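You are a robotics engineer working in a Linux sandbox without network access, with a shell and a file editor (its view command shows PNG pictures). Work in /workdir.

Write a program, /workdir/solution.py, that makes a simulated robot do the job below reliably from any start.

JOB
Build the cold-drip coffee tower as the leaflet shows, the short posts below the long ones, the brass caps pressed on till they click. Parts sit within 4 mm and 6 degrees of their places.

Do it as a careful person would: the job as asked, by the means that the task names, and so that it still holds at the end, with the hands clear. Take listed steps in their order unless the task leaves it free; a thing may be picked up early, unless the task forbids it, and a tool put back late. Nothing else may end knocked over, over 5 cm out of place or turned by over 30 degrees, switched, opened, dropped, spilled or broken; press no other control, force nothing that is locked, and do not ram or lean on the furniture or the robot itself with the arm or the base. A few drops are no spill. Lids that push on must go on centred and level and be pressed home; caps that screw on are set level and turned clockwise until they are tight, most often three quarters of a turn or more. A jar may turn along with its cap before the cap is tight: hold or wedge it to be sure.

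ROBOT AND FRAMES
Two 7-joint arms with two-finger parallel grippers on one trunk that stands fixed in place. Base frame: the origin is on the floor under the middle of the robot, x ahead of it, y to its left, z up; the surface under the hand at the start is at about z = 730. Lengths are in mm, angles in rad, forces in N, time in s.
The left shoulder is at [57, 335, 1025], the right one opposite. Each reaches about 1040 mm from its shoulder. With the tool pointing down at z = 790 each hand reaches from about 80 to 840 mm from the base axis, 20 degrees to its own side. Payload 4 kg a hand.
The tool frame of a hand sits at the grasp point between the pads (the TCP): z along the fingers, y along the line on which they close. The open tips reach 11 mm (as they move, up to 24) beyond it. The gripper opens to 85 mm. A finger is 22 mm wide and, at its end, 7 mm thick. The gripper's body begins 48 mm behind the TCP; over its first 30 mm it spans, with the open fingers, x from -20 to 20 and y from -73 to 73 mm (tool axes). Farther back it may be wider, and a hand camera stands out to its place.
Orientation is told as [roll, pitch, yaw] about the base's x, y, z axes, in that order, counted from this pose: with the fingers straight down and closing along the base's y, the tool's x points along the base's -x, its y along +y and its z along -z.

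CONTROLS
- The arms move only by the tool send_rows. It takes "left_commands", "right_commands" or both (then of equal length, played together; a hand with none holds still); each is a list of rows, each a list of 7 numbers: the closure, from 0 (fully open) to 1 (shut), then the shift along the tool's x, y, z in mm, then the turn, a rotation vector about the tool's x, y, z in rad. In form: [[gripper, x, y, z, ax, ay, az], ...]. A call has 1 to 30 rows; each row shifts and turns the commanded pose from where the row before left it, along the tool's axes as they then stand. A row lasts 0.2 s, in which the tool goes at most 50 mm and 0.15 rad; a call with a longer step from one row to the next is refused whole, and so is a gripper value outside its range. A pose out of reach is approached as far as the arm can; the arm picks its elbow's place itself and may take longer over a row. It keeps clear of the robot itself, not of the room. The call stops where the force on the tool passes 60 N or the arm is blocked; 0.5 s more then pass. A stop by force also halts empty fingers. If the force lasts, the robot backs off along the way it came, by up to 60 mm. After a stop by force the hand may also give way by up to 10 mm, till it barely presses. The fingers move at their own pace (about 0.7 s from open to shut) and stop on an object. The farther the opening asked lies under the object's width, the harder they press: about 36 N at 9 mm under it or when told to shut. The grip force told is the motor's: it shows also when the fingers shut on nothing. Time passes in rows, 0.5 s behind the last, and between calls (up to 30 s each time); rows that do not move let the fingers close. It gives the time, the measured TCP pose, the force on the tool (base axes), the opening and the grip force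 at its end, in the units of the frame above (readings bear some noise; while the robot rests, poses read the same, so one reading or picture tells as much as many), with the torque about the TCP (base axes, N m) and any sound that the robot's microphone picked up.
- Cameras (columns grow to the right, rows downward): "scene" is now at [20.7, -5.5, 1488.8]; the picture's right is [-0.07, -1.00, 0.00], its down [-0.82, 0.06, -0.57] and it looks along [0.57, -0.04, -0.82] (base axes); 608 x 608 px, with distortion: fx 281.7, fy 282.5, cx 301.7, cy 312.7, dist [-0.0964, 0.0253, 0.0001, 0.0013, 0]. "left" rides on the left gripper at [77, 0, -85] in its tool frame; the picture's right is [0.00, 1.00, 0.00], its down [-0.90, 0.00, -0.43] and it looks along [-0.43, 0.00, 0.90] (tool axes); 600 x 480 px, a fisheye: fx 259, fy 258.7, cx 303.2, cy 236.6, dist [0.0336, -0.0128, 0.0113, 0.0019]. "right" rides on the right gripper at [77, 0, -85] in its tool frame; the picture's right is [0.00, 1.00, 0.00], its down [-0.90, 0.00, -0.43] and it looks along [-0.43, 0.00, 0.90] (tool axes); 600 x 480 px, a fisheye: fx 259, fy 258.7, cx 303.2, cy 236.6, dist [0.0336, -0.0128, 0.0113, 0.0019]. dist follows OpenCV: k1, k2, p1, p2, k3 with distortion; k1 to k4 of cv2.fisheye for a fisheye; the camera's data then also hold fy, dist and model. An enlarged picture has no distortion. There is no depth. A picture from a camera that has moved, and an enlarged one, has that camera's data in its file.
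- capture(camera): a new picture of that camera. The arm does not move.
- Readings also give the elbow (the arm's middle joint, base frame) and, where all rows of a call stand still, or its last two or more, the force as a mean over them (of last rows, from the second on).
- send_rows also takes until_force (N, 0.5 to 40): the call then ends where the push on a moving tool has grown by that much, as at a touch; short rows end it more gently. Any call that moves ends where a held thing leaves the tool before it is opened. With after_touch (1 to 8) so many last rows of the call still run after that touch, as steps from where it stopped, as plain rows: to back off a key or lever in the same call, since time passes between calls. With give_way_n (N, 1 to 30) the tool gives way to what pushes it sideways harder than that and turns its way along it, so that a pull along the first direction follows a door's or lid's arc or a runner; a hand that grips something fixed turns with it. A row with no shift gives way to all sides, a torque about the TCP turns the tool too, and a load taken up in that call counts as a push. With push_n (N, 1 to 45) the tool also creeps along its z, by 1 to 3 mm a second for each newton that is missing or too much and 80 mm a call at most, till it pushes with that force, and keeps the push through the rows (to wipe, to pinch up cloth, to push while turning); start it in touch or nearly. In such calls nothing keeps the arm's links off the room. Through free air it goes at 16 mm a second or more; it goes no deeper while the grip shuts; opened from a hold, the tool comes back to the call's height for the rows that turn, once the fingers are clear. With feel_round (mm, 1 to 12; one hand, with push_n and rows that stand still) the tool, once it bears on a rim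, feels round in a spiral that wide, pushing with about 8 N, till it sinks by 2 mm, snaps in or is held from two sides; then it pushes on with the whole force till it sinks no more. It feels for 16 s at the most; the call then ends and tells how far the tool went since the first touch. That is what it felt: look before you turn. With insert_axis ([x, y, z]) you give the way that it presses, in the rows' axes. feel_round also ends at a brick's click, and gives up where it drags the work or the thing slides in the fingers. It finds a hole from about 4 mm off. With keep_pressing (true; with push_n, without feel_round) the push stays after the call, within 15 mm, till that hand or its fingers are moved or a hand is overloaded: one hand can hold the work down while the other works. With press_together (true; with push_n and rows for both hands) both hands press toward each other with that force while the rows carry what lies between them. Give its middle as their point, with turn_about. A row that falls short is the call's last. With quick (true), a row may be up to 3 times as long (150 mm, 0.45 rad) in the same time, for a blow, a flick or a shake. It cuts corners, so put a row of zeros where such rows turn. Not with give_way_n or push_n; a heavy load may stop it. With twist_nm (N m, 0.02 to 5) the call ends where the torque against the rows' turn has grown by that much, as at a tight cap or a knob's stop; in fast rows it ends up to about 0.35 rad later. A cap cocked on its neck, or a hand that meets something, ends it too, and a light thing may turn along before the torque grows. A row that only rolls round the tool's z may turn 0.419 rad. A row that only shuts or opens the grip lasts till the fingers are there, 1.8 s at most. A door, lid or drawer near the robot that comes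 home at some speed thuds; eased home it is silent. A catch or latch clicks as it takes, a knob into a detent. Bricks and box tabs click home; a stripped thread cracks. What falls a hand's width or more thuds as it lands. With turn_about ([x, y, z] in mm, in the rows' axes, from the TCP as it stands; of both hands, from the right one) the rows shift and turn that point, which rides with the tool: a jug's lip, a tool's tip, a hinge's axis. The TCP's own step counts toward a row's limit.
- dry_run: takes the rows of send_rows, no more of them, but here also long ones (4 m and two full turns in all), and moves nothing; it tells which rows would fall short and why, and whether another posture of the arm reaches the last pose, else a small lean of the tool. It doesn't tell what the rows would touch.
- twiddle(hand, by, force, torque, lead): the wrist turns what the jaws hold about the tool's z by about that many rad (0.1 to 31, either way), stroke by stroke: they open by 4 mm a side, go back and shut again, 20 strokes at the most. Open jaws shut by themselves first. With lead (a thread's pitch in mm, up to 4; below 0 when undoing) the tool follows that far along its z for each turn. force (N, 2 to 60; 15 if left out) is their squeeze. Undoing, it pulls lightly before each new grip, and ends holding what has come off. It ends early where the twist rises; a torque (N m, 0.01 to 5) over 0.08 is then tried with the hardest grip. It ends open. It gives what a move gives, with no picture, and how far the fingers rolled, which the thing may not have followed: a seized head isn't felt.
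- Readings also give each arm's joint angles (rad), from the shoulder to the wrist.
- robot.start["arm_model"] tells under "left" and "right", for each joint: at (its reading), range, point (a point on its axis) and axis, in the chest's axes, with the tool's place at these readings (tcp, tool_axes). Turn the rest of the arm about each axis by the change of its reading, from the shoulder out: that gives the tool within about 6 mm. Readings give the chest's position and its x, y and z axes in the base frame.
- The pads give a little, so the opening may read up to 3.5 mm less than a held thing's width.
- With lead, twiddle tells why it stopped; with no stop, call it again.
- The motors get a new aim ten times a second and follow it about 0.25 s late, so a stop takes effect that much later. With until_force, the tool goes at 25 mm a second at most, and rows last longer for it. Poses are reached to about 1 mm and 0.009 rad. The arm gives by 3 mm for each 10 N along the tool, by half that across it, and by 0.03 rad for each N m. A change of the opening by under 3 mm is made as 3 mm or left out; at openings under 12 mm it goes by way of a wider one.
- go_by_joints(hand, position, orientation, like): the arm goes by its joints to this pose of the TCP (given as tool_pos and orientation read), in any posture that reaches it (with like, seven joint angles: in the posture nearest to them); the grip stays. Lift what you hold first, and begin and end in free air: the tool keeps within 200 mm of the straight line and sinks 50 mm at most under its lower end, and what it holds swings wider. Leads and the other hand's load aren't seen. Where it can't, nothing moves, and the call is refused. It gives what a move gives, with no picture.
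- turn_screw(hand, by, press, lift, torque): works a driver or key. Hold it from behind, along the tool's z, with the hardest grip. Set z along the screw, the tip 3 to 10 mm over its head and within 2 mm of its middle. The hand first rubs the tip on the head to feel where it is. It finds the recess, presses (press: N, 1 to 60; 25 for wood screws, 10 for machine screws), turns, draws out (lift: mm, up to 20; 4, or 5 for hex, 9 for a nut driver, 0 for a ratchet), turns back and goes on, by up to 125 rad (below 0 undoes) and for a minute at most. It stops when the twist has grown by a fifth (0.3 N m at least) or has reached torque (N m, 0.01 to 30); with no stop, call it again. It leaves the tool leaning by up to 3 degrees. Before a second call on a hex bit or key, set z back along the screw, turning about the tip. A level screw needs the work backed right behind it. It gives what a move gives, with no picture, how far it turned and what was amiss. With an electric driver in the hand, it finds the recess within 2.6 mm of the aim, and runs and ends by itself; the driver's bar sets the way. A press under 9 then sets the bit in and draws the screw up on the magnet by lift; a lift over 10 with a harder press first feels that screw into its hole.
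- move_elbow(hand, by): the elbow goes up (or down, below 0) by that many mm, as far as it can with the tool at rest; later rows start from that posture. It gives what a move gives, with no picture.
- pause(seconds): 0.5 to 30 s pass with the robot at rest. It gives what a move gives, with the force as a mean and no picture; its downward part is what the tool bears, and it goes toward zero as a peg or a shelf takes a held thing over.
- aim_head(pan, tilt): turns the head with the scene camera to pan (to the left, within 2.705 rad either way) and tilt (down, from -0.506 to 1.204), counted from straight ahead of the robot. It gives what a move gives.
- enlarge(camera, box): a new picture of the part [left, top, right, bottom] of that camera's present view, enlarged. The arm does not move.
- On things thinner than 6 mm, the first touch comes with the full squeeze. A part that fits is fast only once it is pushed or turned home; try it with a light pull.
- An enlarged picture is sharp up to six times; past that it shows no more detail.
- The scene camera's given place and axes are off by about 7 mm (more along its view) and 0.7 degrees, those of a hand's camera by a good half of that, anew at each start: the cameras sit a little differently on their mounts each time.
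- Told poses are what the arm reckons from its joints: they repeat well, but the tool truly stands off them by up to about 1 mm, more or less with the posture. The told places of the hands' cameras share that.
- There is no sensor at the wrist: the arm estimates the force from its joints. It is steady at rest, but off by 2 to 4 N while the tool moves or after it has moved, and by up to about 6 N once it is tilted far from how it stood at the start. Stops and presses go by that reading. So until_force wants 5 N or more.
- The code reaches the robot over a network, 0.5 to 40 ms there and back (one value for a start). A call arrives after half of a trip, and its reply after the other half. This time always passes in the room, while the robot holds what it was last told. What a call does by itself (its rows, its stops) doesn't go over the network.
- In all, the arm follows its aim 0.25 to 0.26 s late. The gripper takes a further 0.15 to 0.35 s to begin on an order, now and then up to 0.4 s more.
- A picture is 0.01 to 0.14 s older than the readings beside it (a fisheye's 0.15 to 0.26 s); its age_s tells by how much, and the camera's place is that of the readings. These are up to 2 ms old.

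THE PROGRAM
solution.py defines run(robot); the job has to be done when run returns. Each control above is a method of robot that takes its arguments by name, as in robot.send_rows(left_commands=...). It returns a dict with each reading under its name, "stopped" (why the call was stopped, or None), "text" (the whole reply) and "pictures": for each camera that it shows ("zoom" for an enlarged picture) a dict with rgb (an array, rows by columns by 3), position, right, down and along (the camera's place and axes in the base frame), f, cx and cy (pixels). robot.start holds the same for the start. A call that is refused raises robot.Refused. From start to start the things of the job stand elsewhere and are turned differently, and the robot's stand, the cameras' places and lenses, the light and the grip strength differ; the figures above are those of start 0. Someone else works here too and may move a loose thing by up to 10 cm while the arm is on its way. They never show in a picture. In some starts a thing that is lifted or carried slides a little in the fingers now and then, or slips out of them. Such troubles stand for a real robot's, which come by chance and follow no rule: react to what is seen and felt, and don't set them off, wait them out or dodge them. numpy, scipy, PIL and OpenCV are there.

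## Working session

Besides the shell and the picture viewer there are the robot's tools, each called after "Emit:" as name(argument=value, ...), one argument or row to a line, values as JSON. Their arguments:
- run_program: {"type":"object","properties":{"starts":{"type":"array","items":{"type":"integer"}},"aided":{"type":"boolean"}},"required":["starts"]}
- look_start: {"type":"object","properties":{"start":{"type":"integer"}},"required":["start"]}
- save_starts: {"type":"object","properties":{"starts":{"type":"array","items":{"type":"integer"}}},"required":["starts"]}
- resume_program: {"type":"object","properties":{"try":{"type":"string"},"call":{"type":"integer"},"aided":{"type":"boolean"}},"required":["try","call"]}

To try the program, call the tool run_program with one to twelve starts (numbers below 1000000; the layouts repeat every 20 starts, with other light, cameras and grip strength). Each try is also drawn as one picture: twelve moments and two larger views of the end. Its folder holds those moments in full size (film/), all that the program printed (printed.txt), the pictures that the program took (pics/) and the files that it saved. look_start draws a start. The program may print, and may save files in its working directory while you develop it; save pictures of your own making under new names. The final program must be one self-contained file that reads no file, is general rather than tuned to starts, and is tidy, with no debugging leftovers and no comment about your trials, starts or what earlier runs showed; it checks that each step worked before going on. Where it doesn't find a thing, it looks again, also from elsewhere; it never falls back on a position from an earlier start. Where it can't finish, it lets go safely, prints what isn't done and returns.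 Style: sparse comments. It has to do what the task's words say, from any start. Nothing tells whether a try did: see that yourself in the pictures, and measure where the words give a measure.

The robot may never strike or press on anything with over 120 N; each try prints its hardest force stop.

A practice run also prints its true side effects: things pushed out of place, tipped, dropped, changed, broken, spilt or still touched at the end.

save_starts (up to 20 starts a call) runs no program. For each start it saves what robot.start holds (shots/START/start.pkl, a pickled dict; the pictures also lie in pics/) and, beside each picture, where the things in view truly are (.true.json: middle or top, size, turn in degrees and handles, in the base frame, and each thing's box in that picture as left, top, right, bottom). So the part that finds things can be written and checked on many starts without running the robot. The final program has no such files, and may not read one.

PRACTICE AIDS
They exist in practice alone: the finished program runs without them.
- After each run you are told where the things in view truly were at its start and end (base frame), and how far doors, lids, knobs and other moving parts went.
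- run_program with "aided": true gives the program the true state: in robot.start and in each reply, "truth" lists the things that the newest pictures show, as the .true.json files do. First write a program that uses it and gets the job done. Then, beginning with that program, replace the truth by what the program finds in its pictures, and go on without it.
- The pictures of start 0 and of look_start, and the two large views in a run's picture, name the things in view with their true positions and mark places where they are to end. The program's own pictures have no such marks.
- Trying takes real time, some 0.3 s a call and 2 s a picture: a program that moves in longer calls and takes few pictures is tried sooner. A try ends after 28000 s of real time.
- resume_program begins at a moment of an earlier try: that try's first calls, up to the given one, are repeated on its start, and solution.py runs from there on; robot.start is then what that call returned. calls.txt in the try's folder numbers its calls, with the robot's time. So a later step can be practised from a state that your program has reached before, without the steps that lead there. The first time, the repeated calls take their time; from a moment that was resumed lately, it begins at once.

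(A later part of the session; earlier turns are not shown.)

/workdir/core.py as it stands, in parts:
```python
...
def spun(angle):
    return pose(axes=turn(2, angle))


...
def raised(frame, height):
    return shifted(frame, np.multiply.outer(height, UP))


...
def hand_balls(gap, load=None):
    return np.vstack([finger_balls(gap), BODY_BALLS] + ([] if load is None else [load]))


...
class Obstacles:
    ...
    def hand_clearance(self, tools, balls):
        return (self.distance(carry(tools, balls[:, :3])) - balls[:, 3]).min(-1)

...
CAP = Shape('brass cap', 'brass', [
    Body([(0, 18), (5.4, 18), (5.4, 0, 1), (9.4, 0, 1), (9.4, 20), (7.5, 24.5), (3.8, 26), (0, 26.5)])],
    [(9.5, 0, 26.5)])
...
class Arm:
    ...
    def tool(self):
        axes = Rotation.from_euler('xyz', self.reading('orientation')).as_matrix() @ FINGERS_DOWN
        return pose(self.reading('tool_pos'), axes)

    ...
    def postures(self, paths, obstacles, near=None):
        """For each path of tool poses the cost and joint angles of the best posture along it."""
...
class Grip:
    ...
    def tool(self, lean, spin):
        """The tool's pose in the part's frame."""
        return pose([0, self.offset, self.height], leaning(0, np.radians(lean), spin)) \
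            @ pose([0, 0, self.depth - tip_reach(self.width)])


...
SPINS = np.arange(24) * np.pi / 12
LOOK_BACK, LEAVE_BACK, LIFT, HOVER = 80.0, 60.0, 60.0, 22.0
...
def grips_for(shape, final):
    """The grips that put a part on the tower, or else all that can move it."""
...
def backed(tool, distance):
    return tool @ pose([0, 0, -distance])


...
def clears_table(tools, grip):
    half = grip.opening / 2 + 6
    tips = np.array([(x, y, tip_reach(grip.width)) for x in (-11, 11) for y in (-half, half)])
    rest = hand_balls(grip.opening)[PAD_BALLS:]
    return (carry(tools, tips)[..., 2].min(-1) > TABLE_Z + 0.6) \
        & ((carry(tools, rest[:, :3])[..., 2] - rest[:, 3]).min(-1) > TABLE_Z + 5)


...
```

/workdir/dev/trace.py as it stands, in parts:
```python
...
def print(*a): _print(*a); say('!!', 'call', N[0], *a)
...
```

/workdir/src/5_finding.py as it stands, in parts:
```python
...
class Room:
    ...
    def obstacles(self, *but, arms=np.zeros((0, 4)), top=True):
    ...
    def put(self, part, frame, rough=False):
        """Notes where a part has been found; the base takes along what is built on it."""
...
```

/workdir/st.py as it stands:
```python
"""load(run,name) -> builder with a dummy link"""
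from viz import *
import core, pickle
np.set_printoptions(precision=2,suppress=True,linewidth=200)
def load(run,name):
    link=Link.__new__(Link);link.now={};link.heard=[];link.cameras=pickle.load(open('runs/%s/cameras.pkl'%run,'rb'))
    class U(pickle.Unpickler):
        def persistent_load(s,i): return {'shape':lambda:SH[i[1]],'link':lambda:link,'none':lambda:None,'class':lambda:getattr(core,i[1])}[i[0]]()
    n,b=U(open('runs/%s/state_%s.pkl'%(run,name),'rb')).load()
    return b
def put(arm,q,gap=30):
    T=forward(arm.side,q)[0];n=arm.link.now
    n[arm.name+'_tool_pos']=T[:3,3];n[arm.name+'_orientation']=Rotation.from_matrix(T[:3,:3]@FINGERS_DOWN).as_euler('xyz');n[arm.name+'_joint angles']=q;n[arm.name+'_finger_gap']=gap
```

```bash
cd /workdir && grep -n "PIN\|Trouble\|TRUE" runs/028_start76/log.txt | tail -24 | cut -c1-200; cat runs/028_start76/printed.txt | tail -30; cat show.py; ls runs/028_start76/pics | tail
```

```text
379:    TRUE new place #321 round shelf [ 598.   12. 1008.] tilt 0 from nearest 152
396:!! call 334 Trouble: the brass cap slipped out of the fingers.
400:    TRUE new place #339 brass cap [537. 389. 739.] tilt 90 from nearest 49
413:    !! PIN [350, 354, 360] 23s 350 brass cap [525.2 393.8 739.4] moved [-20.1   5.3   0. ] rot [  0.    0.  162.5] 0.74 ERR [0.8 0.9 0.4] tilt 90/90
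453:    TRUE new place #395 brass cap [ 662.   12. 1028.] tilt 0 from nearest 491
500:!! call 435 Trouble: the brass cap slipped out of the fingers.
519:    !! PIN [452, 458, 464] 27s 452 brass cap [477.4  39.4 739.4] moved [ -3.7 -26.7   0. ] rot [ -0.   -0.  178.9] 0.70 ERR [-180.2   39.9 -288.6] tilt 0/90
520:!! call 464 Trouble: no hand can take the brass cap there.
539:    !! PIN [481, 487, 493] 15s 481 brass cap [477.   39.5 739.4] moved [-0.4  0.1  0. ] rot [ 0.   0.  -0.3] 0.72 ERR [-180.6   40.  -288.6] tilt 0/90
540:!! call 493 Trouble: no hand can take the brass cap there.
559:    !! PIN [510, 516, 522] 14s 510 brass cap [477.2  39.2 739.4] moved [ 0.2 -0.3  0. ] rot [ 0.  -0.   0.4] 0.72 ERR [-180.4   39.8 -288.6] tilt 0/90
560:!! call 522 Trouble: no hand can take the brass cap there.
579:    !! PIN [539, 545, 551] 8s 539 brass cap [477.2  39.7 739.4] moved [-0.1  0.4  0. ] rot [ 0.  -0.  -0.6] 0.74 ERR [-180.4   40.2 -288.6] tilt 0/90
580:!! call 551 Trouble: no hand can take the brass cap there.
599:    !! PIN [568, 574, 580] 9s 568 brass cap [477.8  39.8 739.4] moved [0.6 0.2 0. ] rot [ 0.  -0.  -0.2] 0.70 ERR [-179.8   40.3 -288.6] tilt 0/90
600:!! call 580 Trouble: no hand can take the brass cap there.
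619:    !! PIN [597, 603, 609] 10s 597 brass cap [477.9  39.9 739.4] moved [0.1 0.1 0. ] rot [-0.  -0.   0.3] 0.73 ERR [-179.7   40.4 -288.6] tilt 0/90
620:!! call 609 Trouble: no hand can take the brass cap there.
639:    !! PIN [626, 632, 638] 9s 626 brass cap [477.7  39.6 739.4] moved [-0.2 -0.3  0. ] rot [-0. -0.  0.] 0.66 ERR [-179.9   40.1 -288.6] tilt 0/90
640:!! call 638 Trouble: no hand can take the brass cap there.
659:    !! PIN [655, 661, 667] 9s 655 brass cap [478.   39.9 739.4] moved [0.4 0.3 0. ] rot [-0.  -0.   0.3] 0.76 ERR [-179.6   40.4 -288.6] tilt 0/90
660:!! call 667 Trouble: no hand can take the brass cap there.
679:    !! PIN [684, 690, 696] 9s 684 brass cap [477.3  39.5 739.4] moved [-0.7 -0.5  0. ] rot [-0.  -0.  -0.2] 0.72 ERR [-180.3   40.  -288.6] tilt 0/90
680:!! call 696 Trouble: no hand can take the brass cap there.
Trouble: the brass cap slipped out of the fingers.
Trouble: the brass cap slipped out of the fingers.
Trouble: no hand can take the brass cap there.
Trouble: no hand can take the brass cap there.
Trouble: no hand can take the brass cap there.
Trouble: no hand can take the brass cap there.
Trouble: no hand can take the brass cap there.
Trouble: no hand can take the brass cap there.
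Trouble: no hand can take the brass cap there.
Trouble: no hand can take the brass cap there.
Trouble: no hand can take the brass cap there.
Stopped: 10 attempts at a step failed. Not in place: brass cap, drip valve, water flask, flask stopper
"""show.py RUN n n n ... : draws the fits on those views (n+ = no overlay)"""
from viz import *
import sys,glob
def items(f):
    with open(f,'rb') as g:
        while True:
            try: yield pickle.load(g)
            except EOFError: return
def rundir(r): return sorted(glob.glob('/workdir/runs/%s*'%r))[-1]
def views(r):
    out={}
    for d in items(rundir(r)+'/views.pkl'): out[d['n']]=d
    return out
def view(d):
    p=dict(d['pic']);p['rgb']=cv2.imdecode(p['rgb'],1);v=View(p,d['fix'],d['balls'].astype(float));v.tool=d['tool'];v.parts=[Part(SH[n],f) for n,f in d['parts']];return v
if __name__=='__main__':
    V=views(sys.argv[1]);F=list(items(rundir(sys.argv[1])+'/fits.pkl'));ims=[]
    for a in sys.argv[2:]:
        n=int(a.strip('+'));v=view(V[n]);ps=[Part(SH[f[1]],f[3]) for f in F if n in f[0]] if '+' not in a else []
        oth=[p for p in v.parts if not any(q.shape is p.shape and np.linalg.norm(q.frame[:3,3]-p.frame[:3,3])<30 for q in ps)]
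        ims.append(draw(v,ps,oth+ps,stretch=True))
    mont('my/a.png',ims,min(3,len(ims)))
727_zoom.json
727_zoom.png
728_zoom.json
728_zoom.png
732_zoom.json
732_zoom.png
738_zoom.json
738_zoom.png
744_zoom.json
744_zoom.png
```

View /workdir/runs/028_start76/film.png

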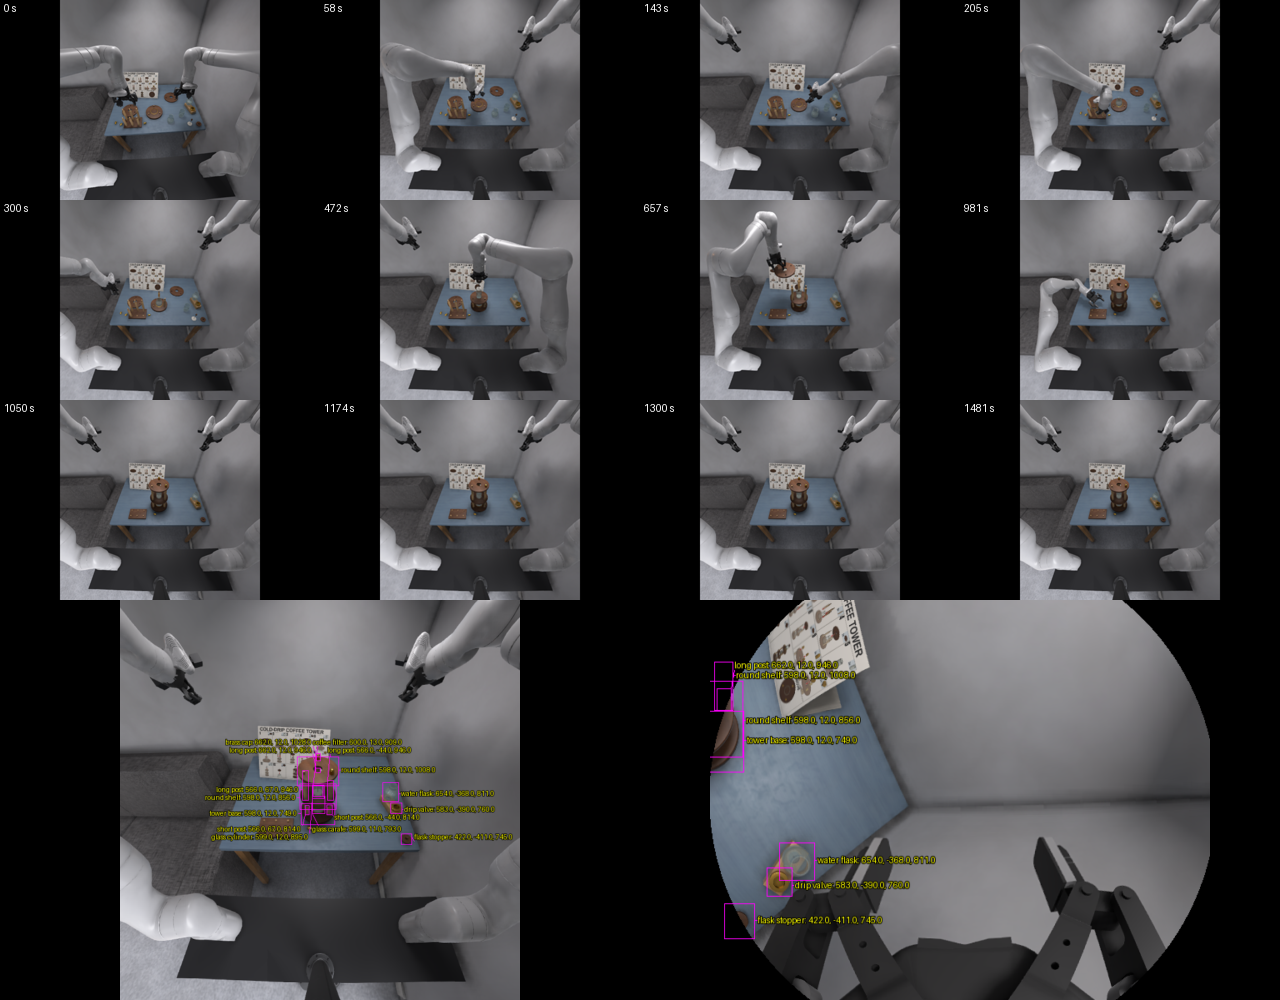

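```bash
cd /workdir && cat src/2_arm.py | sed -n 1,243p
```

```text
# ---------------------------------------------------------------- the arms' shape

JOINT_LIMITS = np.array([[-3.05, -2.19, -3.05, 0.04, -3.05, -2.04, -3.05],
                         [3.05, 2.19, 3.05, 2.53, 3.05, 2.04, 3.05]])
JOINT_OFFSETS = np.array([[60, 330, 896.4], [0, 5.4, 128.4], [0, 6.4, 210.4], [0, -6.4, 210.4],
                          [0, -6.4, 208.4], [0, -0.3, 105.9], [0, 0, 167.5]])
UPPER_ARM, FOREARM, HAND = 420.8, 314.3, 309.55
TOOL_IN_FLANGE = np.diag([-1.0, -1.0, 1.0])
FULL_GAP = 85.2


def forward(side, q):
    """The tool's pose and the joints' places; side is 1 for the left arm, -1 for the right."""
    axes, place, joints = np.eye(3), np.zeros(q.shape[:-1] + (3,)), []
    for i, offset in enumerate(JOINT_OFFSETS * [1, side, 1]):
        place = place + axes @ offset
        joints.append(place)
        axes = axes @ (turn(1, q[..., i]) if i % 2 else turn(2, (side if i else -side) * q[..., i]))
    return pose(place + 142.05 * axes[..., 2], axes @ TOOL_IN_FLANGE), np.stack(joints, -2)


def backward(side, tool, swivel, wrist_sign):
    """Joint angles for tool poses, the elbow swivelled outward from upright; NaN out of reach."""
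    shoulder = np.array([59, side * 335, 1024.8])
    swivel = np.asarray(swivel)[..., None]
    wrist = tool[..., :3, 3] - HAND * tool[..., :3, 2]
    with np.errstate(invalid='ignore'):
        for _ in range(3):
            span = np.linalg.norm(wrist - shoulder, axis=-1, keepdims=True)
            out = (wrist - shoulder) / span
            top = unit(UP - out[..., 2:] * out)
            along = (UPPER_ARM ** 2 - FOREARM ** 2 + span ** 2) / (2 * span)
            off = np.cos(swivel) * top + np.sin(swivel) * side * np.cross(top, out)
            upper = along * out + np.sqrt(UPPER_ARM ** 2 - along ** 2) * off
            a, b = np.arctan2(upper[..., 1], upper[..., 0]), np.arccos(upper[..., 2] / UPPER_ARM)
            axes = turn(2, a) @ turn(1, b)
            fore = np.einsum('...ji,...j->...i', axes, wrist - shoulder - upper)
            c, d = np.arctan2(fore[..., 1], fore[..., 0]), np.arccos(fore[..., 2] / FOREARM)
            m = np.swapaxes(axes @ turn(2, c) @ turn(1, d), -1, -2) @ tool[..., :3, :3] @ TOOL_IN_FLANGE
            s = wrist_sign
            q = np.stack([-side * a, b, side * c, d, side * np.arctan2(s * m[..., 1, 2], s * m[..., 0, 2]),
                          s * np.arccos(m[..., 2, 2]), side * np.arctan2(s * m[..., 2, 1], -s * m[..., 2, 0])], -1)
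            wrist = wrist + tool[..., :3, 3] - forward(side, q)[0][..., :3, 3]
    return q


def awkwardness(q):
    """A cost that grows toward joint limits and singular postures; infinite at them."""
    room = np.concatenate([np.minimum(q - JOINT_LIMITS[0], JOINT_LIMITS[1] - q),
                           q[..., 3:4] - 0.3, np.abs(q[..., 5:6]) - 0.1, q[..., 1:2] + 0.05], -1)
    cost = (np.maximum(0, 1 - room / 0.4) ** 2).sum(-1) * 6
    return np.where((room > 0.08).all(-1), cost, np.inf)


def tip_reach(gap):
    """How far the finger tips stand beyond the TCP."""
    return np.sqrt(57.15 ** 2 - (gap / 2 - 5.2) ** 2) - 32.6


def finger_balls(gap):
    """Balls (x, y, z, radius) in the tool frame that fill the fingers; the pads come first."""
    half, tip = gap / 2, tip_reach(gap)
    one = [(x, half + 3.3, tip - z, 3.4) for x in (-7.7, 0, 7.7) for z in (3.4, 11, 19, 27, 35)]
    one += [(x, half + 10, tip - z, 4) for x in (-3.5, 3.5) for z in (11, 22, 33)]
    one += [(x, half + y, tip - z, 8) for x in (-11, 11) for y, z in ((8, 45), (23, 48))]
    knee = np.array([half + 23, tip - 48]), np.array([56 + gap * 0.11, -64 - gap * 0.27])
    root = np.array([half + 8, tip - 45]), np.array([13, -80])
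    for a, b in (knee, root):
        one += [(x, *(a + t * (b - a)), 9) for x in (-10, 10) for t in (0.33, 0.66, 1)]
    one = np.array(one)
    return np.stack([one, one * [1, -1, 1, 1]], 1).reshape(-1, 4)


PAD_BALLS = 30
BODY_BALLS = np.array(
    [(0, y, -67, 21) for y in (-12, 12)] + [(0, y, -88, 22) for y in (-24, 0, 24)]
    + [(x, y, -112, 18) for x in (-14, 14) for y in (-16, 16)]
    + [(-40, y, z, 19) for y in (-10, 10) for z in (-97, -112)]
    + [(85, 0, -99, 22), (58, 0, -112, 9)] + [(60, y, -154, 20) for y in (-30, 0, 30)]
    + [(0, 0, z, 42) for z in (-135, -165, -195, -225)] + [(0, 0, -260, 52), (0, 0, -310, 64)], float)


def hand_balls(gap, load=None):
    return np.vstack([finger_balls(gap), BODY_BALLS] + ([] if load is None else [load]))


def moved_balls(frame, balls):
    return np.c_[carry(frame, balls[:, :3]), balls[:, 3]]


def link_balls(joints):
    shoulder, elbow, wrist = (joints[..., i:i + 1, :] for i in (1, 3, 5))
    t = np.linspace(0.2, 1, 5)[:, None]
    places = np.concatenate([shoulder + t * (elbow - shoulder), elbow + t[:-1] * (wrist - elbow)], -2)
    return places, np.array([54, 54, 54, 58, 64, 54, 50, 50, 54.0])


class Obstacles:
    """Boxes, cylinders (each a pose and sizes) and balls that a moving arm keeps clear of."""

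    def __init__(self, boxes=(), cylinders=(), balls=np.zeros((0, 4))):
        self.boxes, self.cylinders, self.balls = list(boxes), list(cylinders), balls

    def distance(self, points, reach=145):
        shape, points = points.shape[:-1], points.reshape(-1, 3).astype(np.float32)
        best = np.full(len(points), reach, np.float32)
        for frame, half in self.boxes:
            over = np.abs(carry(inverse(frame).astype(np.float32), points)) - np.float32(half)
            best = np.minimum(best, np.linalg.norm(np.maximum(over, 0), axis=1) + np.minimum(over.max(1), 0))
        for frame, radius, low, high in self.cylinders:
            middle = frame[:3, 3] + frame[:3, 2] * (low + high) / 2
            offset = points - middle.astype(np.float32)
            square = np.einsum('ij,ij->i', offset, offset)
            near = np.flatnonzero(square < (np.hypot(radius, (high - low) / 2) + reach) ** 2)
            z = offset[near] @ frame[:3, 2]
            side, end = np.sqrt(np.maximum(square[near] - z * z, 0)) - radius, np.abs(z) - (high - low) / 2
            gap = np.hypot(np.maximum(side, 0), np.maximum(end, 0)) + np.minimum(np.maximum(side, end), 0)
            best[near] = np.minimum(best[near], gap)
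        for ball in self.balls.astype(np.float32):
            offset = points - ball[:3]
            best = np.minimum(best, np.sqrt(np.einsum('ij,ij->i', offset, offset)) - ball[3])
        return best.reshape(shape)

    def hand_clearance(self, tools, balls):
        return (self.distance(carry(tools, balls[:, :3])) - balls[:, 3]).min(-1)

    def link_clearance(self, joints):
        places, radii = link_balls(joints)
        return (self.distance(places) - radii).min(-1)

    def clearance(self, side, q, balls):
        tools, joints = forward(side, q)
        return np.minimum(self.hand_clearance(tools, balls), self.link_clearance(joints))


class Passage:
    """Judges straight joint moves between two postures; near these, it asks for little more room than they have."""
    SWEEP = np.array([70, 70, 50, 50, 30, 30, 10])

    def __init__(self, side, ends, balls, obstacles):
        self.side, self.ends, self.balls, self.obstacles = side, ends, balls, obstacles
        self.end_room, self.end_places = obstacles.clearance(side, ends, balls), self.places(ends)

    def places(self, q):
        return forward(self.side, q)[0][:, :3, 3]

    def steps(self, a, b):
        return np.linspace(a, b, int(np.abs(b - a) @ self.SWEEP) + 3)

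    def allows(self, q, margin):
        away = np.linalg.norm(self.places(q)[:, None] - self.end_places, axis=-1)
        needed = np.minimum(margin, (self.end_room - 1.5 + margin / 170 * away).min(-1))
        return self.obstacles.clearance(self.side, q, self.balls) >= needed

    def is_free(self, a, b, margin):
        q = self.steps(a, b)
        return all(self.allows(q[k::4], margin).all() for k in range(min(4, len(q))))

    def reach(self, a, b, margin):
        """How far a move gets; it ends well short of what stops it."""
        q = self.steps(a, b)
        for k in range(0, len(q), 16):
            free = self.allows(q[k:k + 16], margin)
            if not free.all():
                return q[int(0.7 * (k + free.argmin()))]
        return b

    def shortest(self, extra, margin, laden):
        """The best route by way of some extra postures, or None; a load is kept low and on a short way."""
        nodes = np.vstack([self.ends, extra[self.allows(extra, margin)]])
        cost = np.abs(nodes[:, None] - nodes).max(-1) + 0.1 * np.abs(nodes[:, None] - nodes).sum(-1) + 0.3
        places = self.places(nodes)
        cost += laden * (0.004 * np.maximum(places[:, 2] - self.end_places[:, 2].max(), 0)
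                         + 0.004 * np.linalg.norm(places[:, None] - places, axis=-1))
        heap, done = [(0.0, 0.0, [0])], set()
        while heap:
            _, spent, path = heapq.heappop(heap)
            last = path[-1]
            if last in done or (len(path) > 1 and not self.is_free(nodes[path[-2]], nodes[last], margin)):
                continue
            if last == 1:
                return list(nodes[path])
            done.add(last)
            for k in set(range(len(nodes))) - done:
                heapq.heappush(heap, (spent + cost[last, k] + cost[k, 1], spent + cost[last, k], path + [k]))

    def explore(self, targets, margin):
        """A route from two trees that grow from the ends toward the targets and each other, or None."""
        trees = [[[end]] for end in self.ends]

        def grow(tree, target):
            path = tree[np.argmin(np.abs([path[-1] - target for path in tree]) @ self.SWEEP)]
            tip = self.reach(path[-1], target, margin)
            if np.abs(tip - path[-1]).max() > 0.02:
                path = path + [tip]
                tree.append(path)
            return path

        for k, target in enumerate(targets):
            first = grow(trees[k % 2], target)
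            second = grow(trees[1 - k % 2], first[-1])
            if np.allclose(first[-1], second[-1]):
                return second + first[-2::-1] if k % 2 else first + second[-2::-1]


def find_route(side, start, goal, balls, obstacles, rest, laden):
    """Postures from start to goal whose straight joint moves keep clear of the obstacles."""
    passage, rng = Passage(side, np.array([start, goal]), balls, obstacles), np.random.default_rng(0)

    def scatter(count, spread):
        blend = start + rng.random((count, 1)) * (goal - start)
        lifted = blend + rng.random((count, 1)) * (rest - blend) * [0.3, 1, 0.3, 0.5, 0, 0.3, 0]
        q = np.clip(lifted + rng.normal(0, spread, (count, 7)) * rng.random((count, 1)) ** 0.5, *(JOINT_LIMITS * 0.97))
        q[:, 3] = np.clip(q[:, 3], 0.4, 2.3)
        return q

    def tightened(route, margin):
        along = np.vstack([np.linspace(a, b, 12, endpoint=False) for a, b in zip(route, route[1:])])
        some = np.vstack([rng.choice(along, 50), rng.choice(route[1:-1], 70)])
        pull, blend = 0.7 * rng.random((120, 1)), start + rng.random((120, 1)) * (goal - start)
        some += pull * (blend - some) + rng.normal(0, 0.06, some.shape)
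        return passage.shortest(np.vstack([along[4::4], some]), margin, laden) or route

    if passage.is_free(start, goal, 25):
        return [start, goal]
    for margin, count in ((25, 150), (20, 200)):
        if route := passage.shortest(scatter(count, 0.15), margin, laden):
            return tightened(route, margin) if laden and len(route) > 2 else route
    for margin in (20, 12, 6):
        if route := passage.explore(scatter(600, 0.7), margin):
            return tightened(route, margin) if len(route) > 2 else route
    raise Trouble('no clear way for the arm')


def short_legs(side, a, b):
    """Splits a joint move till the tool stays near the straight line of each leg."""
    places = forward(side, np.linspace(a, b, 15))[0][:, :3, 3]
    sag = min(places[0, 2], places[-1, 2]) - places[:, 2].min()
    if sag < 25 and np.linalg.norm(places - np.linspace(places[0], places[-1], 15), axis=1).max() < 100:
        return [b]
    return short_legs(side, a, (a + b) / 2) + short_legs(side, (a + b) / 2, b)
```

```bash
cd /workdir && sed -n 1,200p src/4_shapes.py
```

```text
# ---------------------------------------------------------------- the parts' shapes

class Body:
    """A turned solid. Its profile runs up the outside; a third number marks a visible crease."""
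    GRAIN = 0.25

    def __init__(self, profile, centre=(0, 0, 0)):
        self.corners = np.array([p[:2] for p in profile], float)
        self.creases = [len(p) > 2 for p in profile]
        self.centre = np.array(centre, float)
        self.low = self.corners[:, 1].min() - 1
        cells = np.round((self.corners - [0, self.low]) / self.GRAIN).astype(np.int32)
        filled = cv2.fillPoly(np.zeros(cells.max(0)[::-1] + 4, np.uint8), [cells], 1)
        self.filled = cv2.erode(filled, np.ones((3, 3), np.uint8)).astype(bool)

    def contains(self, points):
        p = points - self.centre
        rows, columns = self.filled.shape
        return self.filled[np.clip((p[..., 2] - self.low) / self.GRAIN + 0.5, 0, rows - 1).astype(int),
                           np.clip(np.hypot(p[..., 0], p[..., 1]) / self.GRAIN + 0.5, 0, columns - 1).astype(int)]

    def edges(self, eye, step):
        """Points and tangents of the silhouette and creases as seen from eye."""
        eye = eye - self.centre
        reach, bearing = max(np.hypot(*eye[:2]), 1e-6), np.arctan2(eye[1], eye[0])
        normals = np.diff(self.corners, axis=0)[:, ::-1] * [1, -1]
        found = []
        for i in range(1, len(self.corners) - 1):
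            r, z = self.corners[i]
            points, tangents, angles = circle(r, z, step)
            facing = np.outer(reach * np.cos(angles - bearing) - r, normals[i - 1:i + 1, 0]) \
                + (eye[2] - z) * normals[i - 1:i + 1, 1]
            convex = np.linalg.det(normals[i - 1:i + 1]) > 0
            keep = (convex & (facing.prod(1) < 0)) | self.creases[i]
            found.append((points[keep], tangents[keep]))
            (r1, z1), (out, up) = self.corners[i + 1], normals[i]
            if out > 0 and abs(r - up * (eye[2] - z) / out) < reach:
                half = np.arccos((r - up * (eye[2] - z) / out) / reach)
                count = round(np.hypot(r1 - r, z1 - z) / step)
                t = (np.arange(count)[:, None] + 0.5) / max(count, 1)
                for angle in (bearing - half, bearing + half):
                    a, b = (np.array([u * np.cos(angle), u * np.sin(angle), v]) for u, v in ((r, z), (r1, z1)))
                    found.append((a + t * (b - a), np.tile(unit(b - a), (count, 1))))
        return np.vstack([f[0] for f in found]) + self.centre, np.vstack([f[1] for f in found])


def circle(radius, z, step):
    angles = np.linspace(0, 2 * np.pi, int(np.clip(2 * np.pi * radius / step, 14, 140)), endpoint=False)
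    c, s = np.cos(angles), np.sin(angles)
    return np.c_[radius * c, radius * s, z + 0 * c], np.c_[-s, c, 0 * c], angles


@dataclass(eq=False)
class Shape:
    name: str
    material: str
    bodies: list
    hull: list                                      # cylinders (radius, low, high) that enclose it
    holes: list = field(default_factory=list)       # (place, radius) of further round edges

    @property
    def height(self):
        return self.hull[-1][2]

    @property
    def radius(self):
        return max(h[0] for h in self.hull)

    @property
    def size(self):
        """How far it reaches from its middle."""
        return np.hypot(self.radius, self.height / 2)

    @property
    def flat(self):
        """Whether it is a plate with three post places."""
        return self.radius > 50

    @property
    def telling(self):
        """The search score above which a find is believed."""
        scores = {'glass': 0.18, 'brass': 0.45, 'white': 0.37, 'pale': 0.35, 'dark': 0.28 if self.flat else 0.42}
        return scores[self.material]

    @property
    def convincing(self):
        """The fit in a close view above which the part is taken to be there."""
        return {'glass': 0.25, 'pale': 0.4}.get(self.material, 0.5)

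    def lowest(self, frames):
        """The height of its lowest point in these poses."""
        (r, z), tilt = self.bodies[0].corners.T, tilt_of(frames)[..., None]
        return frames[..., 2, 3] + (z * np.cos(tilt) - r * np.sin(tilt)).min(-1)

    def edges(self, eye, step):
        found = [body.edges(eye, step) for body in self.bodies]
        for place, radius in self.holes:
            points, tangents, _ = circle(radius, 0, step / 2)
            found.append((points + place, tangents))
        return np.vstack([f[0] for f in found]), np.vstack([f[1] for f in found])

    def balls(self):
        """Balls that cover the part, for planning while it is held."""
        found = []
        for radius, low, high in self.hull:
            size = max(min(radius, (high - low) / 2, 14), 3)
            ring = circle(radius - size, 0, 1.3 * size)[0] if radius > size + 1 else np.zeros((1, 3))
            for z in np.linspace(low + size, high - size, int((high - low) / (1.5 * size)) + 1):
                found += [(x, y, z, size + 1) for x, y, _ in ring]
        return np.array(found)


BASE_TOP, PEG_LENGTH, PIN_LENGTH, SHELF_THICKNESS = 20.0, 18.0, 28.0, 12.0
POST_PLACES = 64 * turn(2, np.arange(3) * THIRD)[:, :, 0]


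def pin_profile(low, top):
    return [(5, low), (5, top - 1.6, 1), (3.4, top, 1), (0, top)]


def post_profile(length):
    return [(0, 0), (9, 0), (10, 1), (10, length - 0.4), (9.8, length, 1)] + pin_profile(length, length + PIN_LENGTH)


def post_shape(name, length):
    return Shape(name, 'pale', [Body(post_profile(length))], [(10, 0, length), (5, length, length + PIN_LENGTH)])


BASE = Shape('tower base', 'dark', [
    Body([(0, 0), (86.5, 0), (88, 1.5), (88, 17.6), (87.3, 19.3), (85.6, 20), (0, 20)]),
    Body([(34.7, 20), (38, 20), (38, 24, 1), (34.7, 24, 1), (34.7, 20)]),
    *[Body([(0, 20)] + pin_profile(20, 38), p) for p in POST_PLACES]], [(88, 0, 24)])
SHELF = Shape('round shelf', 'dark', [
    Body([(19.5, 6), (19.5, 0, 1), (83.5, 0), (85, 1.5), (85, 10), (84.4, 11.4), (83, 12), (19.5, 12, 1), (19.5, 6)])],
    [(85, 0, 12)], [(p + 12 * UP, 5.6) for p in POST_PLACES])
SHORT_POST, LONG_POST = post_shape('short post', 100), post_shape('long post', 140)
CARAFE = Shape('glass carafe', 'glass', [
    Body([(0, 0), (32.5, 0), (34.4, 1.5), (34.4, 32.8), (20.5, 67), (20.5, 78), (24.3, 85.3, 1), (21.7, 85.3, 1),
          (18, 78), (18, 67), (31.5, 33), (31.5, 3), (0, 3)])], [(34, 0, 46), (29, 46, 60), (23.5, 60, 86)])
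CYLINDER = Shape('glass cylinder', 'glass', [
    Body([(0, 0), (18.7, 0), (18.7, 12), (26.8, 12), (26.8, 89.3, 1), (24.3, 89.3, 1), (24.3, 15, 1), (0, 15)])],
    [(19, 0, 12), (27, 12, 90)])
FLASK = Shape('water flask', 'glass', [
    Body([(0, 0), (14.8, 0), (14.8, 11.7), (21, 11.7), (35.5, 35.6), (35.5, 69), (21.5, 96.5), (21.5, 110, 1),
          (19, 110, 1), (19, 96.5), (33, 69), (33, 35.6), (19, 15), (0, 15)])],
    [(15, 0, 12), (30, 12, 24), (36, 24, 82), (29, 82, 95), (21.5, 95, 110)])
FILTER = Shape('coffee filter', 'white', [
    Body([(0, 0), (23, 0), (23, 4), (22.5, 4.5), (2, 4.5), (2, 70), (6.9, 70), (6.9, 83.3), (5.2, 85), (0, 85)])],
    [(23, 0, 4), (2, 4, 70), (7, 70, 85)])
VALVE = Shape('drip valve', 'brass', [
    Body([(0, 0), (2, 0), (4.5, 8), (4.5, 20), (17.5, 20), (19, 21.5), (19, 32), (26, 32), (26, 47.4), (25.4, 48),
          (15.6, 48, 1), (15.6, 35), (0, 35)])], [(15, 0, 20), (19, 20, 32), (26, 32, 48)])
STOPPER = Shape('flask stopper', 'dark', [
    Body([(0, 0), (17.5, 0), (18.5, 1), (18.5, 8), (25, 8), (25, 13.4), (24.4, 14), (7, 14, 1), (7, 28.5), (5, 30.5),
          (0, 30.5)])], [(18.5, 0, 8), (25, 8, 14), (7, 14, 30)])
CAP = Shape('brass cap', 'brass', [
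    Body([(0, 18), (5.4, 18), (5.4, 0, 1), (9.4, 0, 1), (9.4, 20), (7.5, 24.5), (3.8, 26), (0, 26.5)])],
    [(9.5, 0, 26.5)])


@dataclass(eq=False)
class Part:
    shape: Shape
    frame: np.ndarray
    lost: bool = False      # it is not at its frame, or has none yet
    rough: bool = False     # it may lie otherwise than its frame has it
    taken: bool = False     # it has been in a hand
    held: bool = False
    built: bool = False

    @property
    def middle(self):
        return self.frame[:3, 3] + self.frame[:3, 2] * self.shape.height / 2

    def turned(self, angles):
        """Its poses when turned about the upright through its middle."""
        return pose(self.middle) @ spun(angles) @ pose(-self.middle) @ self.frame


def resting_poses(shape):
    """The poses in which a shape can lie still with its middle over the origin; standing comes first."""
    corners = shape.bodies[0].corners - [0, shape.height / 2]
    hull = cv2.convexHull(np.float32(np.vstack([corners, corners * [-1, 1]])))[:, 0]
    tilts = [0.0]
    for a, b in zip(hull, np.roll(hull, -1, 0)):
        along = unit(b - a)
        out = along[::-1] * [1, -1]
        if out[0] > -1e-6 and out[1] > -0.99 and a @ along < 3 and b @ along > -3 and (b - a) @ along > 9:
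            tilts.append(np.arctan2(out[0], -out[1]))
    return [tipped(shape, tilt) for tilt in sorted(tilts)]


def tipped(shape, tilt):
    """The pose of a shape that touches the ground, tilted toward x, with its middle over the origin."""
    frame = pose(axes=turn(1, tilt)) @ pose(-UP * shape.height / 2)
    return raised(frame, -shape.lowest(frame))


# ---------------------------------------------------------------- fitting shapes to pictures
```

```bash
cd /workdir && python3 show.py 028_start76 452 458 464 && python3 -c "
from st import *
b=load('028_start76','13_2')
for p in b.room.parts:
    print(p.shape.name,p.built,p.lost,p.rough,None if p.frame is None else (p.middle,p.frame[:3,2]))
"
```

```text
long post True False False (array([663.47,  14.96, 946.  ]), array([0., 0., 1.]))
long post True False False (array([568.2 , -41.47, 946.  ]), array([0., 0., 1.]))
long post True False False (array([565.68,  68.65, 946.  ]), array([0., 0., 1.]))
short post True False False (array([661.38,  13.97, 814.  ]), array([0., 0., 1.]))
short post True False False (array([567.38, -41.49, 814.  ]), array([0., 0., 1.]))
short post True False False (array([565.53,  68.75, 814.  ]), array([0., 0., 1.]))
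tower base False False False (array([597.39,  13.54, 742.  ]), array([0., 0., 1.]))
round shelf True False False (array([598.53,  11.93, 856.  ]), array([0., 0., 1.]))
round shelf True False False (array([ 597.32,   12.25, 1008.  ]), array([0., 0., 1.]))
drip valve False False False (array([ 589.5, -394. ,  760. ]), array([0., 0., 1.]))
coffee filter True False False (array([600.2 ,  12.77, 909.5 ]), array([0., 0., 1.]))
flask stopper False False False (array([ 422. , -411.5,  745. ]), array([0., 0., 1.]))
water flask False False False (array([ 654.5, -369. ,  811. ]), array([0., 0., 1.]))
glass cylinder True False False (array([599.21,  11.8 , 895.  ]), array([0., 0., 1.]))
glass carafe True False False (array([598.98,  10.7 , 793.  ]), array([0., 0., 1.]))
brass cap True False False (array([ 663.47,   14.96, 1027.25]), array([0., 0., 1.]))
brass cap False False True (array([481.77,  51.88, 739.4 ]), array([0.33, 0.94, 0.  ]))
brass cap True False False (array([ 568.2 ,  -41.47, 1027.25]), array([0., 0., 1.]))
```

View /workdir/my/a.png

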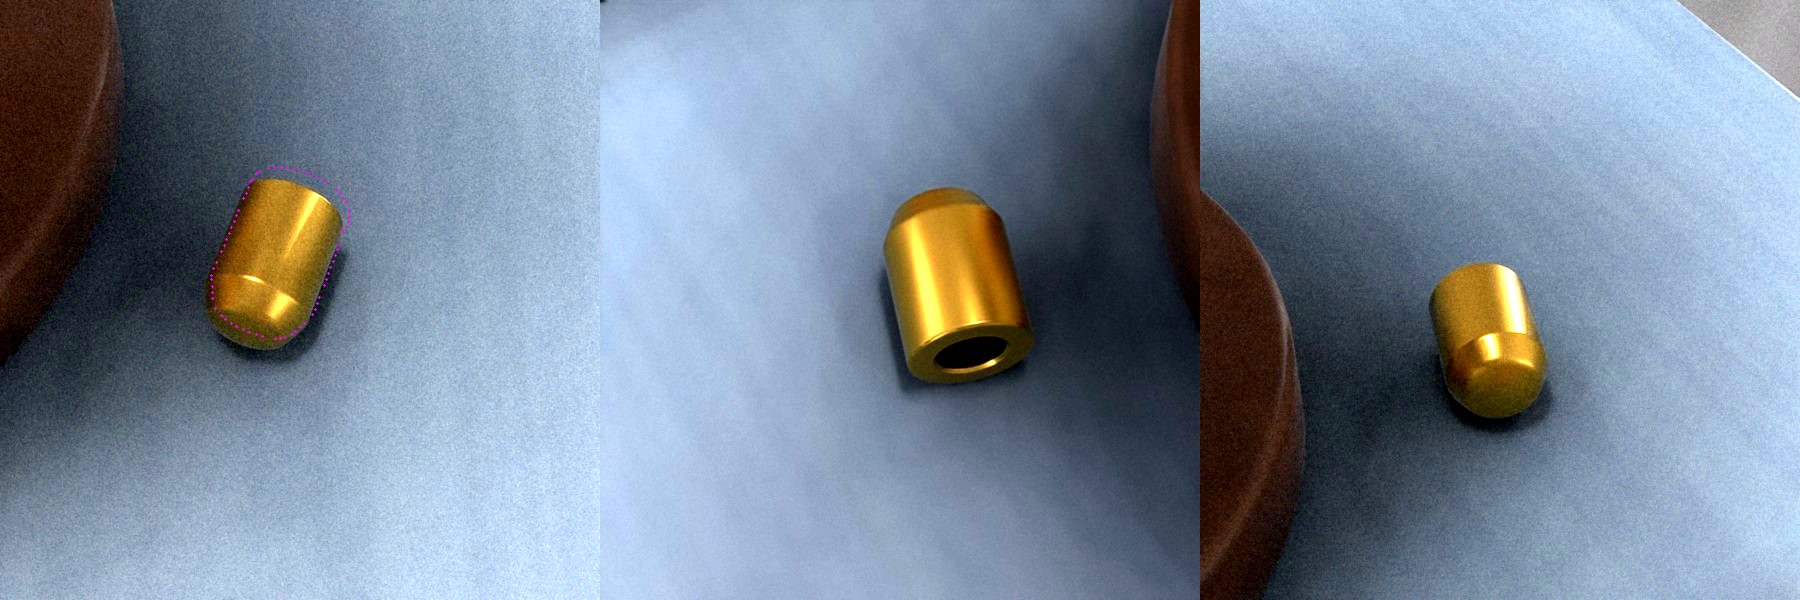

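```bash
cd /workdir && cat > t40.py <<'E'
from st import *
import time
b=load('028_start76','13_2')
cap=[p for p in b.room.parts if p.shape is CAP and not p.built][0]
for arm in b.arms: put(arm,arm.rest)
for arm in b.arms:
  obst=arm.obstacles(cap,top=False)
  for g in grips_for(CAP,False):
    for lean in g.leans:
      for spin in (np.pi,0):
        on=spun(SPINS)@g.tool(lean,spin); tools=cap.frame@on
        ok=clears_table(tools,g)
        if not ok.any(): continue
        paths=np.stack([backed(tools, LOOK_BACK), backed(tools, LOOK_BACK / 3), tools, raised(tools, LIFT / 3), raised(tools, LIFT)], 1)[ok]
        cl=obst.hand_clearance(paths,hand_balls(g.opening))
        c,_=arm.postures(paths[:,[0,2,-1]],obst)
        c2,_=arm.postures(paths[:,[0,2]],obst)
        for k in range(len(c)):
            if cl[k,:3].min()>2: print(arm.name,g.height,g.depth,g.spare,lean,round(spin),cl[k].round(0),c[k].round(1),c2[k].round(1))
E
python3 t40.py | head -70; sed -n '/^class Room/,$p' src/5_finding.py
```

```text
left 9 1 7 135 3 [30. 13.  4.  8. -6.] 10.0 10.0
left 9 1 7 135 0 [30. 13.  4.  8. -6.] 9.4 9.4
left 15 1 7 45 0 [28. 11.  3.  3. -7.] 0.7 0.7
left 15 1 7 135 3 [26. 11.  3.  7. -8.] 9.4 9.4
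left 15 1 7 135 0 [26. 11.  3.  7. -8.] 8.7 8.7
left 9 1 3 135 3 [33. 15.  7.  9. -4.] 10.0 10.0
left 9 1 3 135 0 [33. 15.  7.  9. -4.] 9.4 9.4
left 15 1 3 45 0 [30. 14.  4.  4. -6.] 0.7 0.7
left 15 1 3 135 3 [29. 14.  5.  8. -8.] 9.4 9.4
left 15 1 3 135 0 [29. 14.  5.  8. -8.] 8.7 8.7
right 9 1 7 135 3 [30. 13.  4.  8. -6.] 1.6 1.6
right 9 1 7 135 0 [30. 13.  4.  8. -6.] 1.4 1.4
right 15 1 7 45 0 [28. 11.  3.  3. -7.] inf inf
right 15 1 7 135 3 [26. 11.  3.  7. -8.] 1.5 1.5
right 15 1 7 135 0 [26. 11.  3.  7. -8.] 1.3 1.3
right 9 1 3 135 3 [33. 15.  7.  9. -4.] 1.6 1.6
right 9 1 3 135 0 [33. 15.  7.  9. -4.] 1.4 1.4
right 15 1 3 45 0 [30. 14.  4.  4. -6.] inf inf
right 15 1 3 135 3 [29. 14.  5.  8. -8.] 1.5 1.5
right 15 1 3 135 0 [29. 14.  5.  8. -8.] 1.3 1.3
class Room:
    """What is known of the table and the things on it."""
    ORDER = [BASE, SHELF, SHELF, VALVE, FILTER, STOPPER, FLASK, CYLINDER, CARAFE, CAP, CAP, CAP]

    def __init__(self):
        self.table = self.leaflet = self.rack = self.block = None
        self.posts = [Part(shape, None, lost=True) for shape, _ in RACK_SLOTS]
        self.parts = self.posts + [Part(shape, None, lost=True) for shape in self.ORDER]
        self.base = self.parts[len(self.posts)]
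        self.false_spots = {part.shape: [] for part in self.parts}      # where a close look did not find such a part
        self.hunches = {}                                               # each lost part's best score and pose so far

    def standing(self, *but):
        return [p for p in self.parts if not p.lost and not p.held and p not in but]

    def furnish(self, view):
        self.table = find_table(view)
        self.leaflet = find_leaflet(view, self.table)

    def obstacles(self, *but, arms=np.zeros((0, 4)), top=True):
        frame, (deep, wide) = self.table
        wall = frame @ pose([0, -wide - 508, 0])
        boxes = [(wall, [2000, 500, 2000]), (wall @ spun(-0.012), [2000, 500, 2000]),
                 (frame @ pose([deep + 500, 0, 0]), [500, 2000, 2000]),
                 (frame @ pose([0, wide + 520, -300]), [deep, 500, 330]), (pose([-20, 0, 900]), [130, 190, 700])]
        boxes += [(frame @ pose([0, 0, -50]), [deep, wide, 50])] if top else []
        boxes += [self.leaflet] if self.leaflet else []
        boxes += [box for box in ((self.rack, RACK_HALF), (self.block, BLOCK_HALF)) if box[0] is not None]
        cylinders = [(p.frame, *c) for p in self.standing(*but) for c in p.shape.hull]
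        pegs = [] if self.base.frame is None else list(self.base.frame @ pose(POST_PLACES + BASE_TOP * UP))
        pegs += [] if self.rack is None else [self.rack @ pose(slot) for _, slot in RACK_SLOTS]
        return Obstacles(boxes, cylinders + [(peg, 5, 0, PEG_LENGTH) for peg in pegs], arms)

    def tops(self):
        """The places on the base, the shelves and the rack where a dropped part may lie."""
        disc = level_grid(85, Finder.STEP)
        tops = [carry(p.frame, disc + UP * (BASE_TOP if p is self.base else SHELF_THICKNESS))
                for p in self.standing() if p.shape.flat]
        if self.rack is not None:
            board = level_grid(102, Finder.STEP)
            tops.append(carry(self.rack, board[within(pose(), RACK_HALF, board)] + UP * RACK_HALF[2]))
        return np.vstack([np.zeros((0, 3)), *tops])

    def tower(self):
        """The base and the short posts on it as one part."""
        posts = [Body(post_profile(100), carry(inverse(self.base.frame), p.frame[None, :3, 3])[0])
                 for p in self.posts if p.built and p.shape is SHORT_POST]
        hull = [(BASE.radius, 0, 120)] if posts else BASE.hull
        return Part(replace(BASE, bodies=BASE.bodies + posts, hull=hull), self.base.frame)

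    def put(self, part, frame, rough=False):
        """Notes where a part has been found; the base takes along what is built on it."""
        if part is self.base and part.frame is not None:
            frame = turned_like(frame, part.frame)
            for other in self.parts:
                if other.built:
                    other.frame = frame @ inverse(part.frame) @ other.frame
        part.frame, part.lost, part.rough = frame, False, rough

    def confirm(self, part, frame, fit):
        """Takes over what a close look has measured, or gives the part up for lost."""
        if fit < part.shape.convincing:
            part.lost = True
            self.false_spots[part.shape].append(part.middle)
            raise Trouble(f'the {part.shape.name} is not where it was')
        part.frame, part.rough = frame, False

    def take_stock(self, view, recheck=True):
        """Searches a wide view for the lost parts and, on a recheck, for those that are not at their places."""
        finder = Finder(view, self.table, self.leaflet)

        def is_doubtful(part):
            loose = not part.held and not part.built
            return loose and (part.lost or (recheck and finder.denies(part, self.standing(part))))

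        racked = [(p, slot) for p, slot in zip(self.posts, RACK_SLOTS) if not p.taken]
        if len(racked) > 2 and sum(is_doubtful(p) for p, _ in racked) > 1:
            score, frame = finder.rack([slot for _, slot in racked])
            if score > 0.3:
                self.rack = frame
                for part, (_, slot) in racked:
                    self.put(part, frame @ pose(slot))
        doubtful = [part for part in self.parts if is_doubtful(part)]
        missing = self.search_all(finder, doubtful, self.standing(*doubtful))
        dropped = [part for part in missing if part.taken]
        if dropped:
            finder = Finder(view, self.table, self.leaflet)
            finder.places = self.tops()
            self.search_all(finder, dropped, [p for p in self.standing(*missing) if not p.shape.flat])
        self.seat_valve()

    def search_all(self, finder, wanted, known):
        """Searches among the known parts for the wanted ones, and gives those still missing."""
        for part in known:
            finder.claim(part)
        for upset in (False, True):
            wanted = [part for part in wanted if not self.search_for(finder, part, upset)]
        return wanted

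    def seat_valve(self):
        """A valve that shows at the block's second hole stands in it."""
        valve = next(p for p in self.parts if p.shape is VALVE)
        if self.block is not None and not valve.lost and not valve.taken \
                and apart(valve.frame, self.block @ pose([-BLOCK_HOLE, 0, 0])) < 35:
            valve.frame = raised(valve.frame, TABLE_Z + VALVE_RISE - valve.frame[2, 3])

    def search_for(self, finder, part, upset):
        """Looks for a part in its usual attitude, or upset; tells whether it was found."""
        shape, places, rests = part.shape, finder.places, resting_poses(part.shape)
        if not part.lost:
            places = places[np.linalg.norm(places[:, :2] - part.middle[:2], axis=1) < 130]
        if not len(places) or (upset and (part.frame is None or shape.flat)):
            return False
        if (shape is CAP) == upset:
            options = [(rests[:1], places)]
            if shape is FLASK:
                on_wood = finder.nearby('pale', places + UP * BLOCK_HALF[2], 40) > 0.15
                options.append(([pose(UP * FLASK_RISE)], places[on_wood]))
            if part in self.posts and self.rack is not None:
                slots = np.vstack([slot + level_grid(2.5, 2.5) for _, slot in RACK_SLOTS])
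                options.append((rests[:1], carry(self.rack, slots)))
        else:
            fallen = [spun(yaw) @ rest for rest in rests[1:] for yaw in (FULL_TURN if is_lying(rest) else [0])]
            options = [(fallen, places)]
        found = [finder.best(shape, *option, self.false_spots[shape]) for option in options]
        score, frame = found[-1] if found[-1][0] >= shape.telling else found[0]
        if score < shape.telling:
            if score > self.hunches.get(part, [0.4 * shape.telling])[0]:
                self.hunches[part] = score, frame
            return False
        if shape.flat:
            frame = match_posts(shape, frame, finder.view, 3, finder.found)
        misled = any(np.linalg.norm(spot - Part(shape, frame).middle) < 25 for spot in self.false_spots[shape])
        self.put(part, frame, rough=part.taken or upset or misled)
        if shape is FLASK and not part.taken and frame[2, 3] > TABLE_Z + 9 and not is_lying(frame):
            self.block = finder.block(part)
        finder.claim(part)
        return True
```

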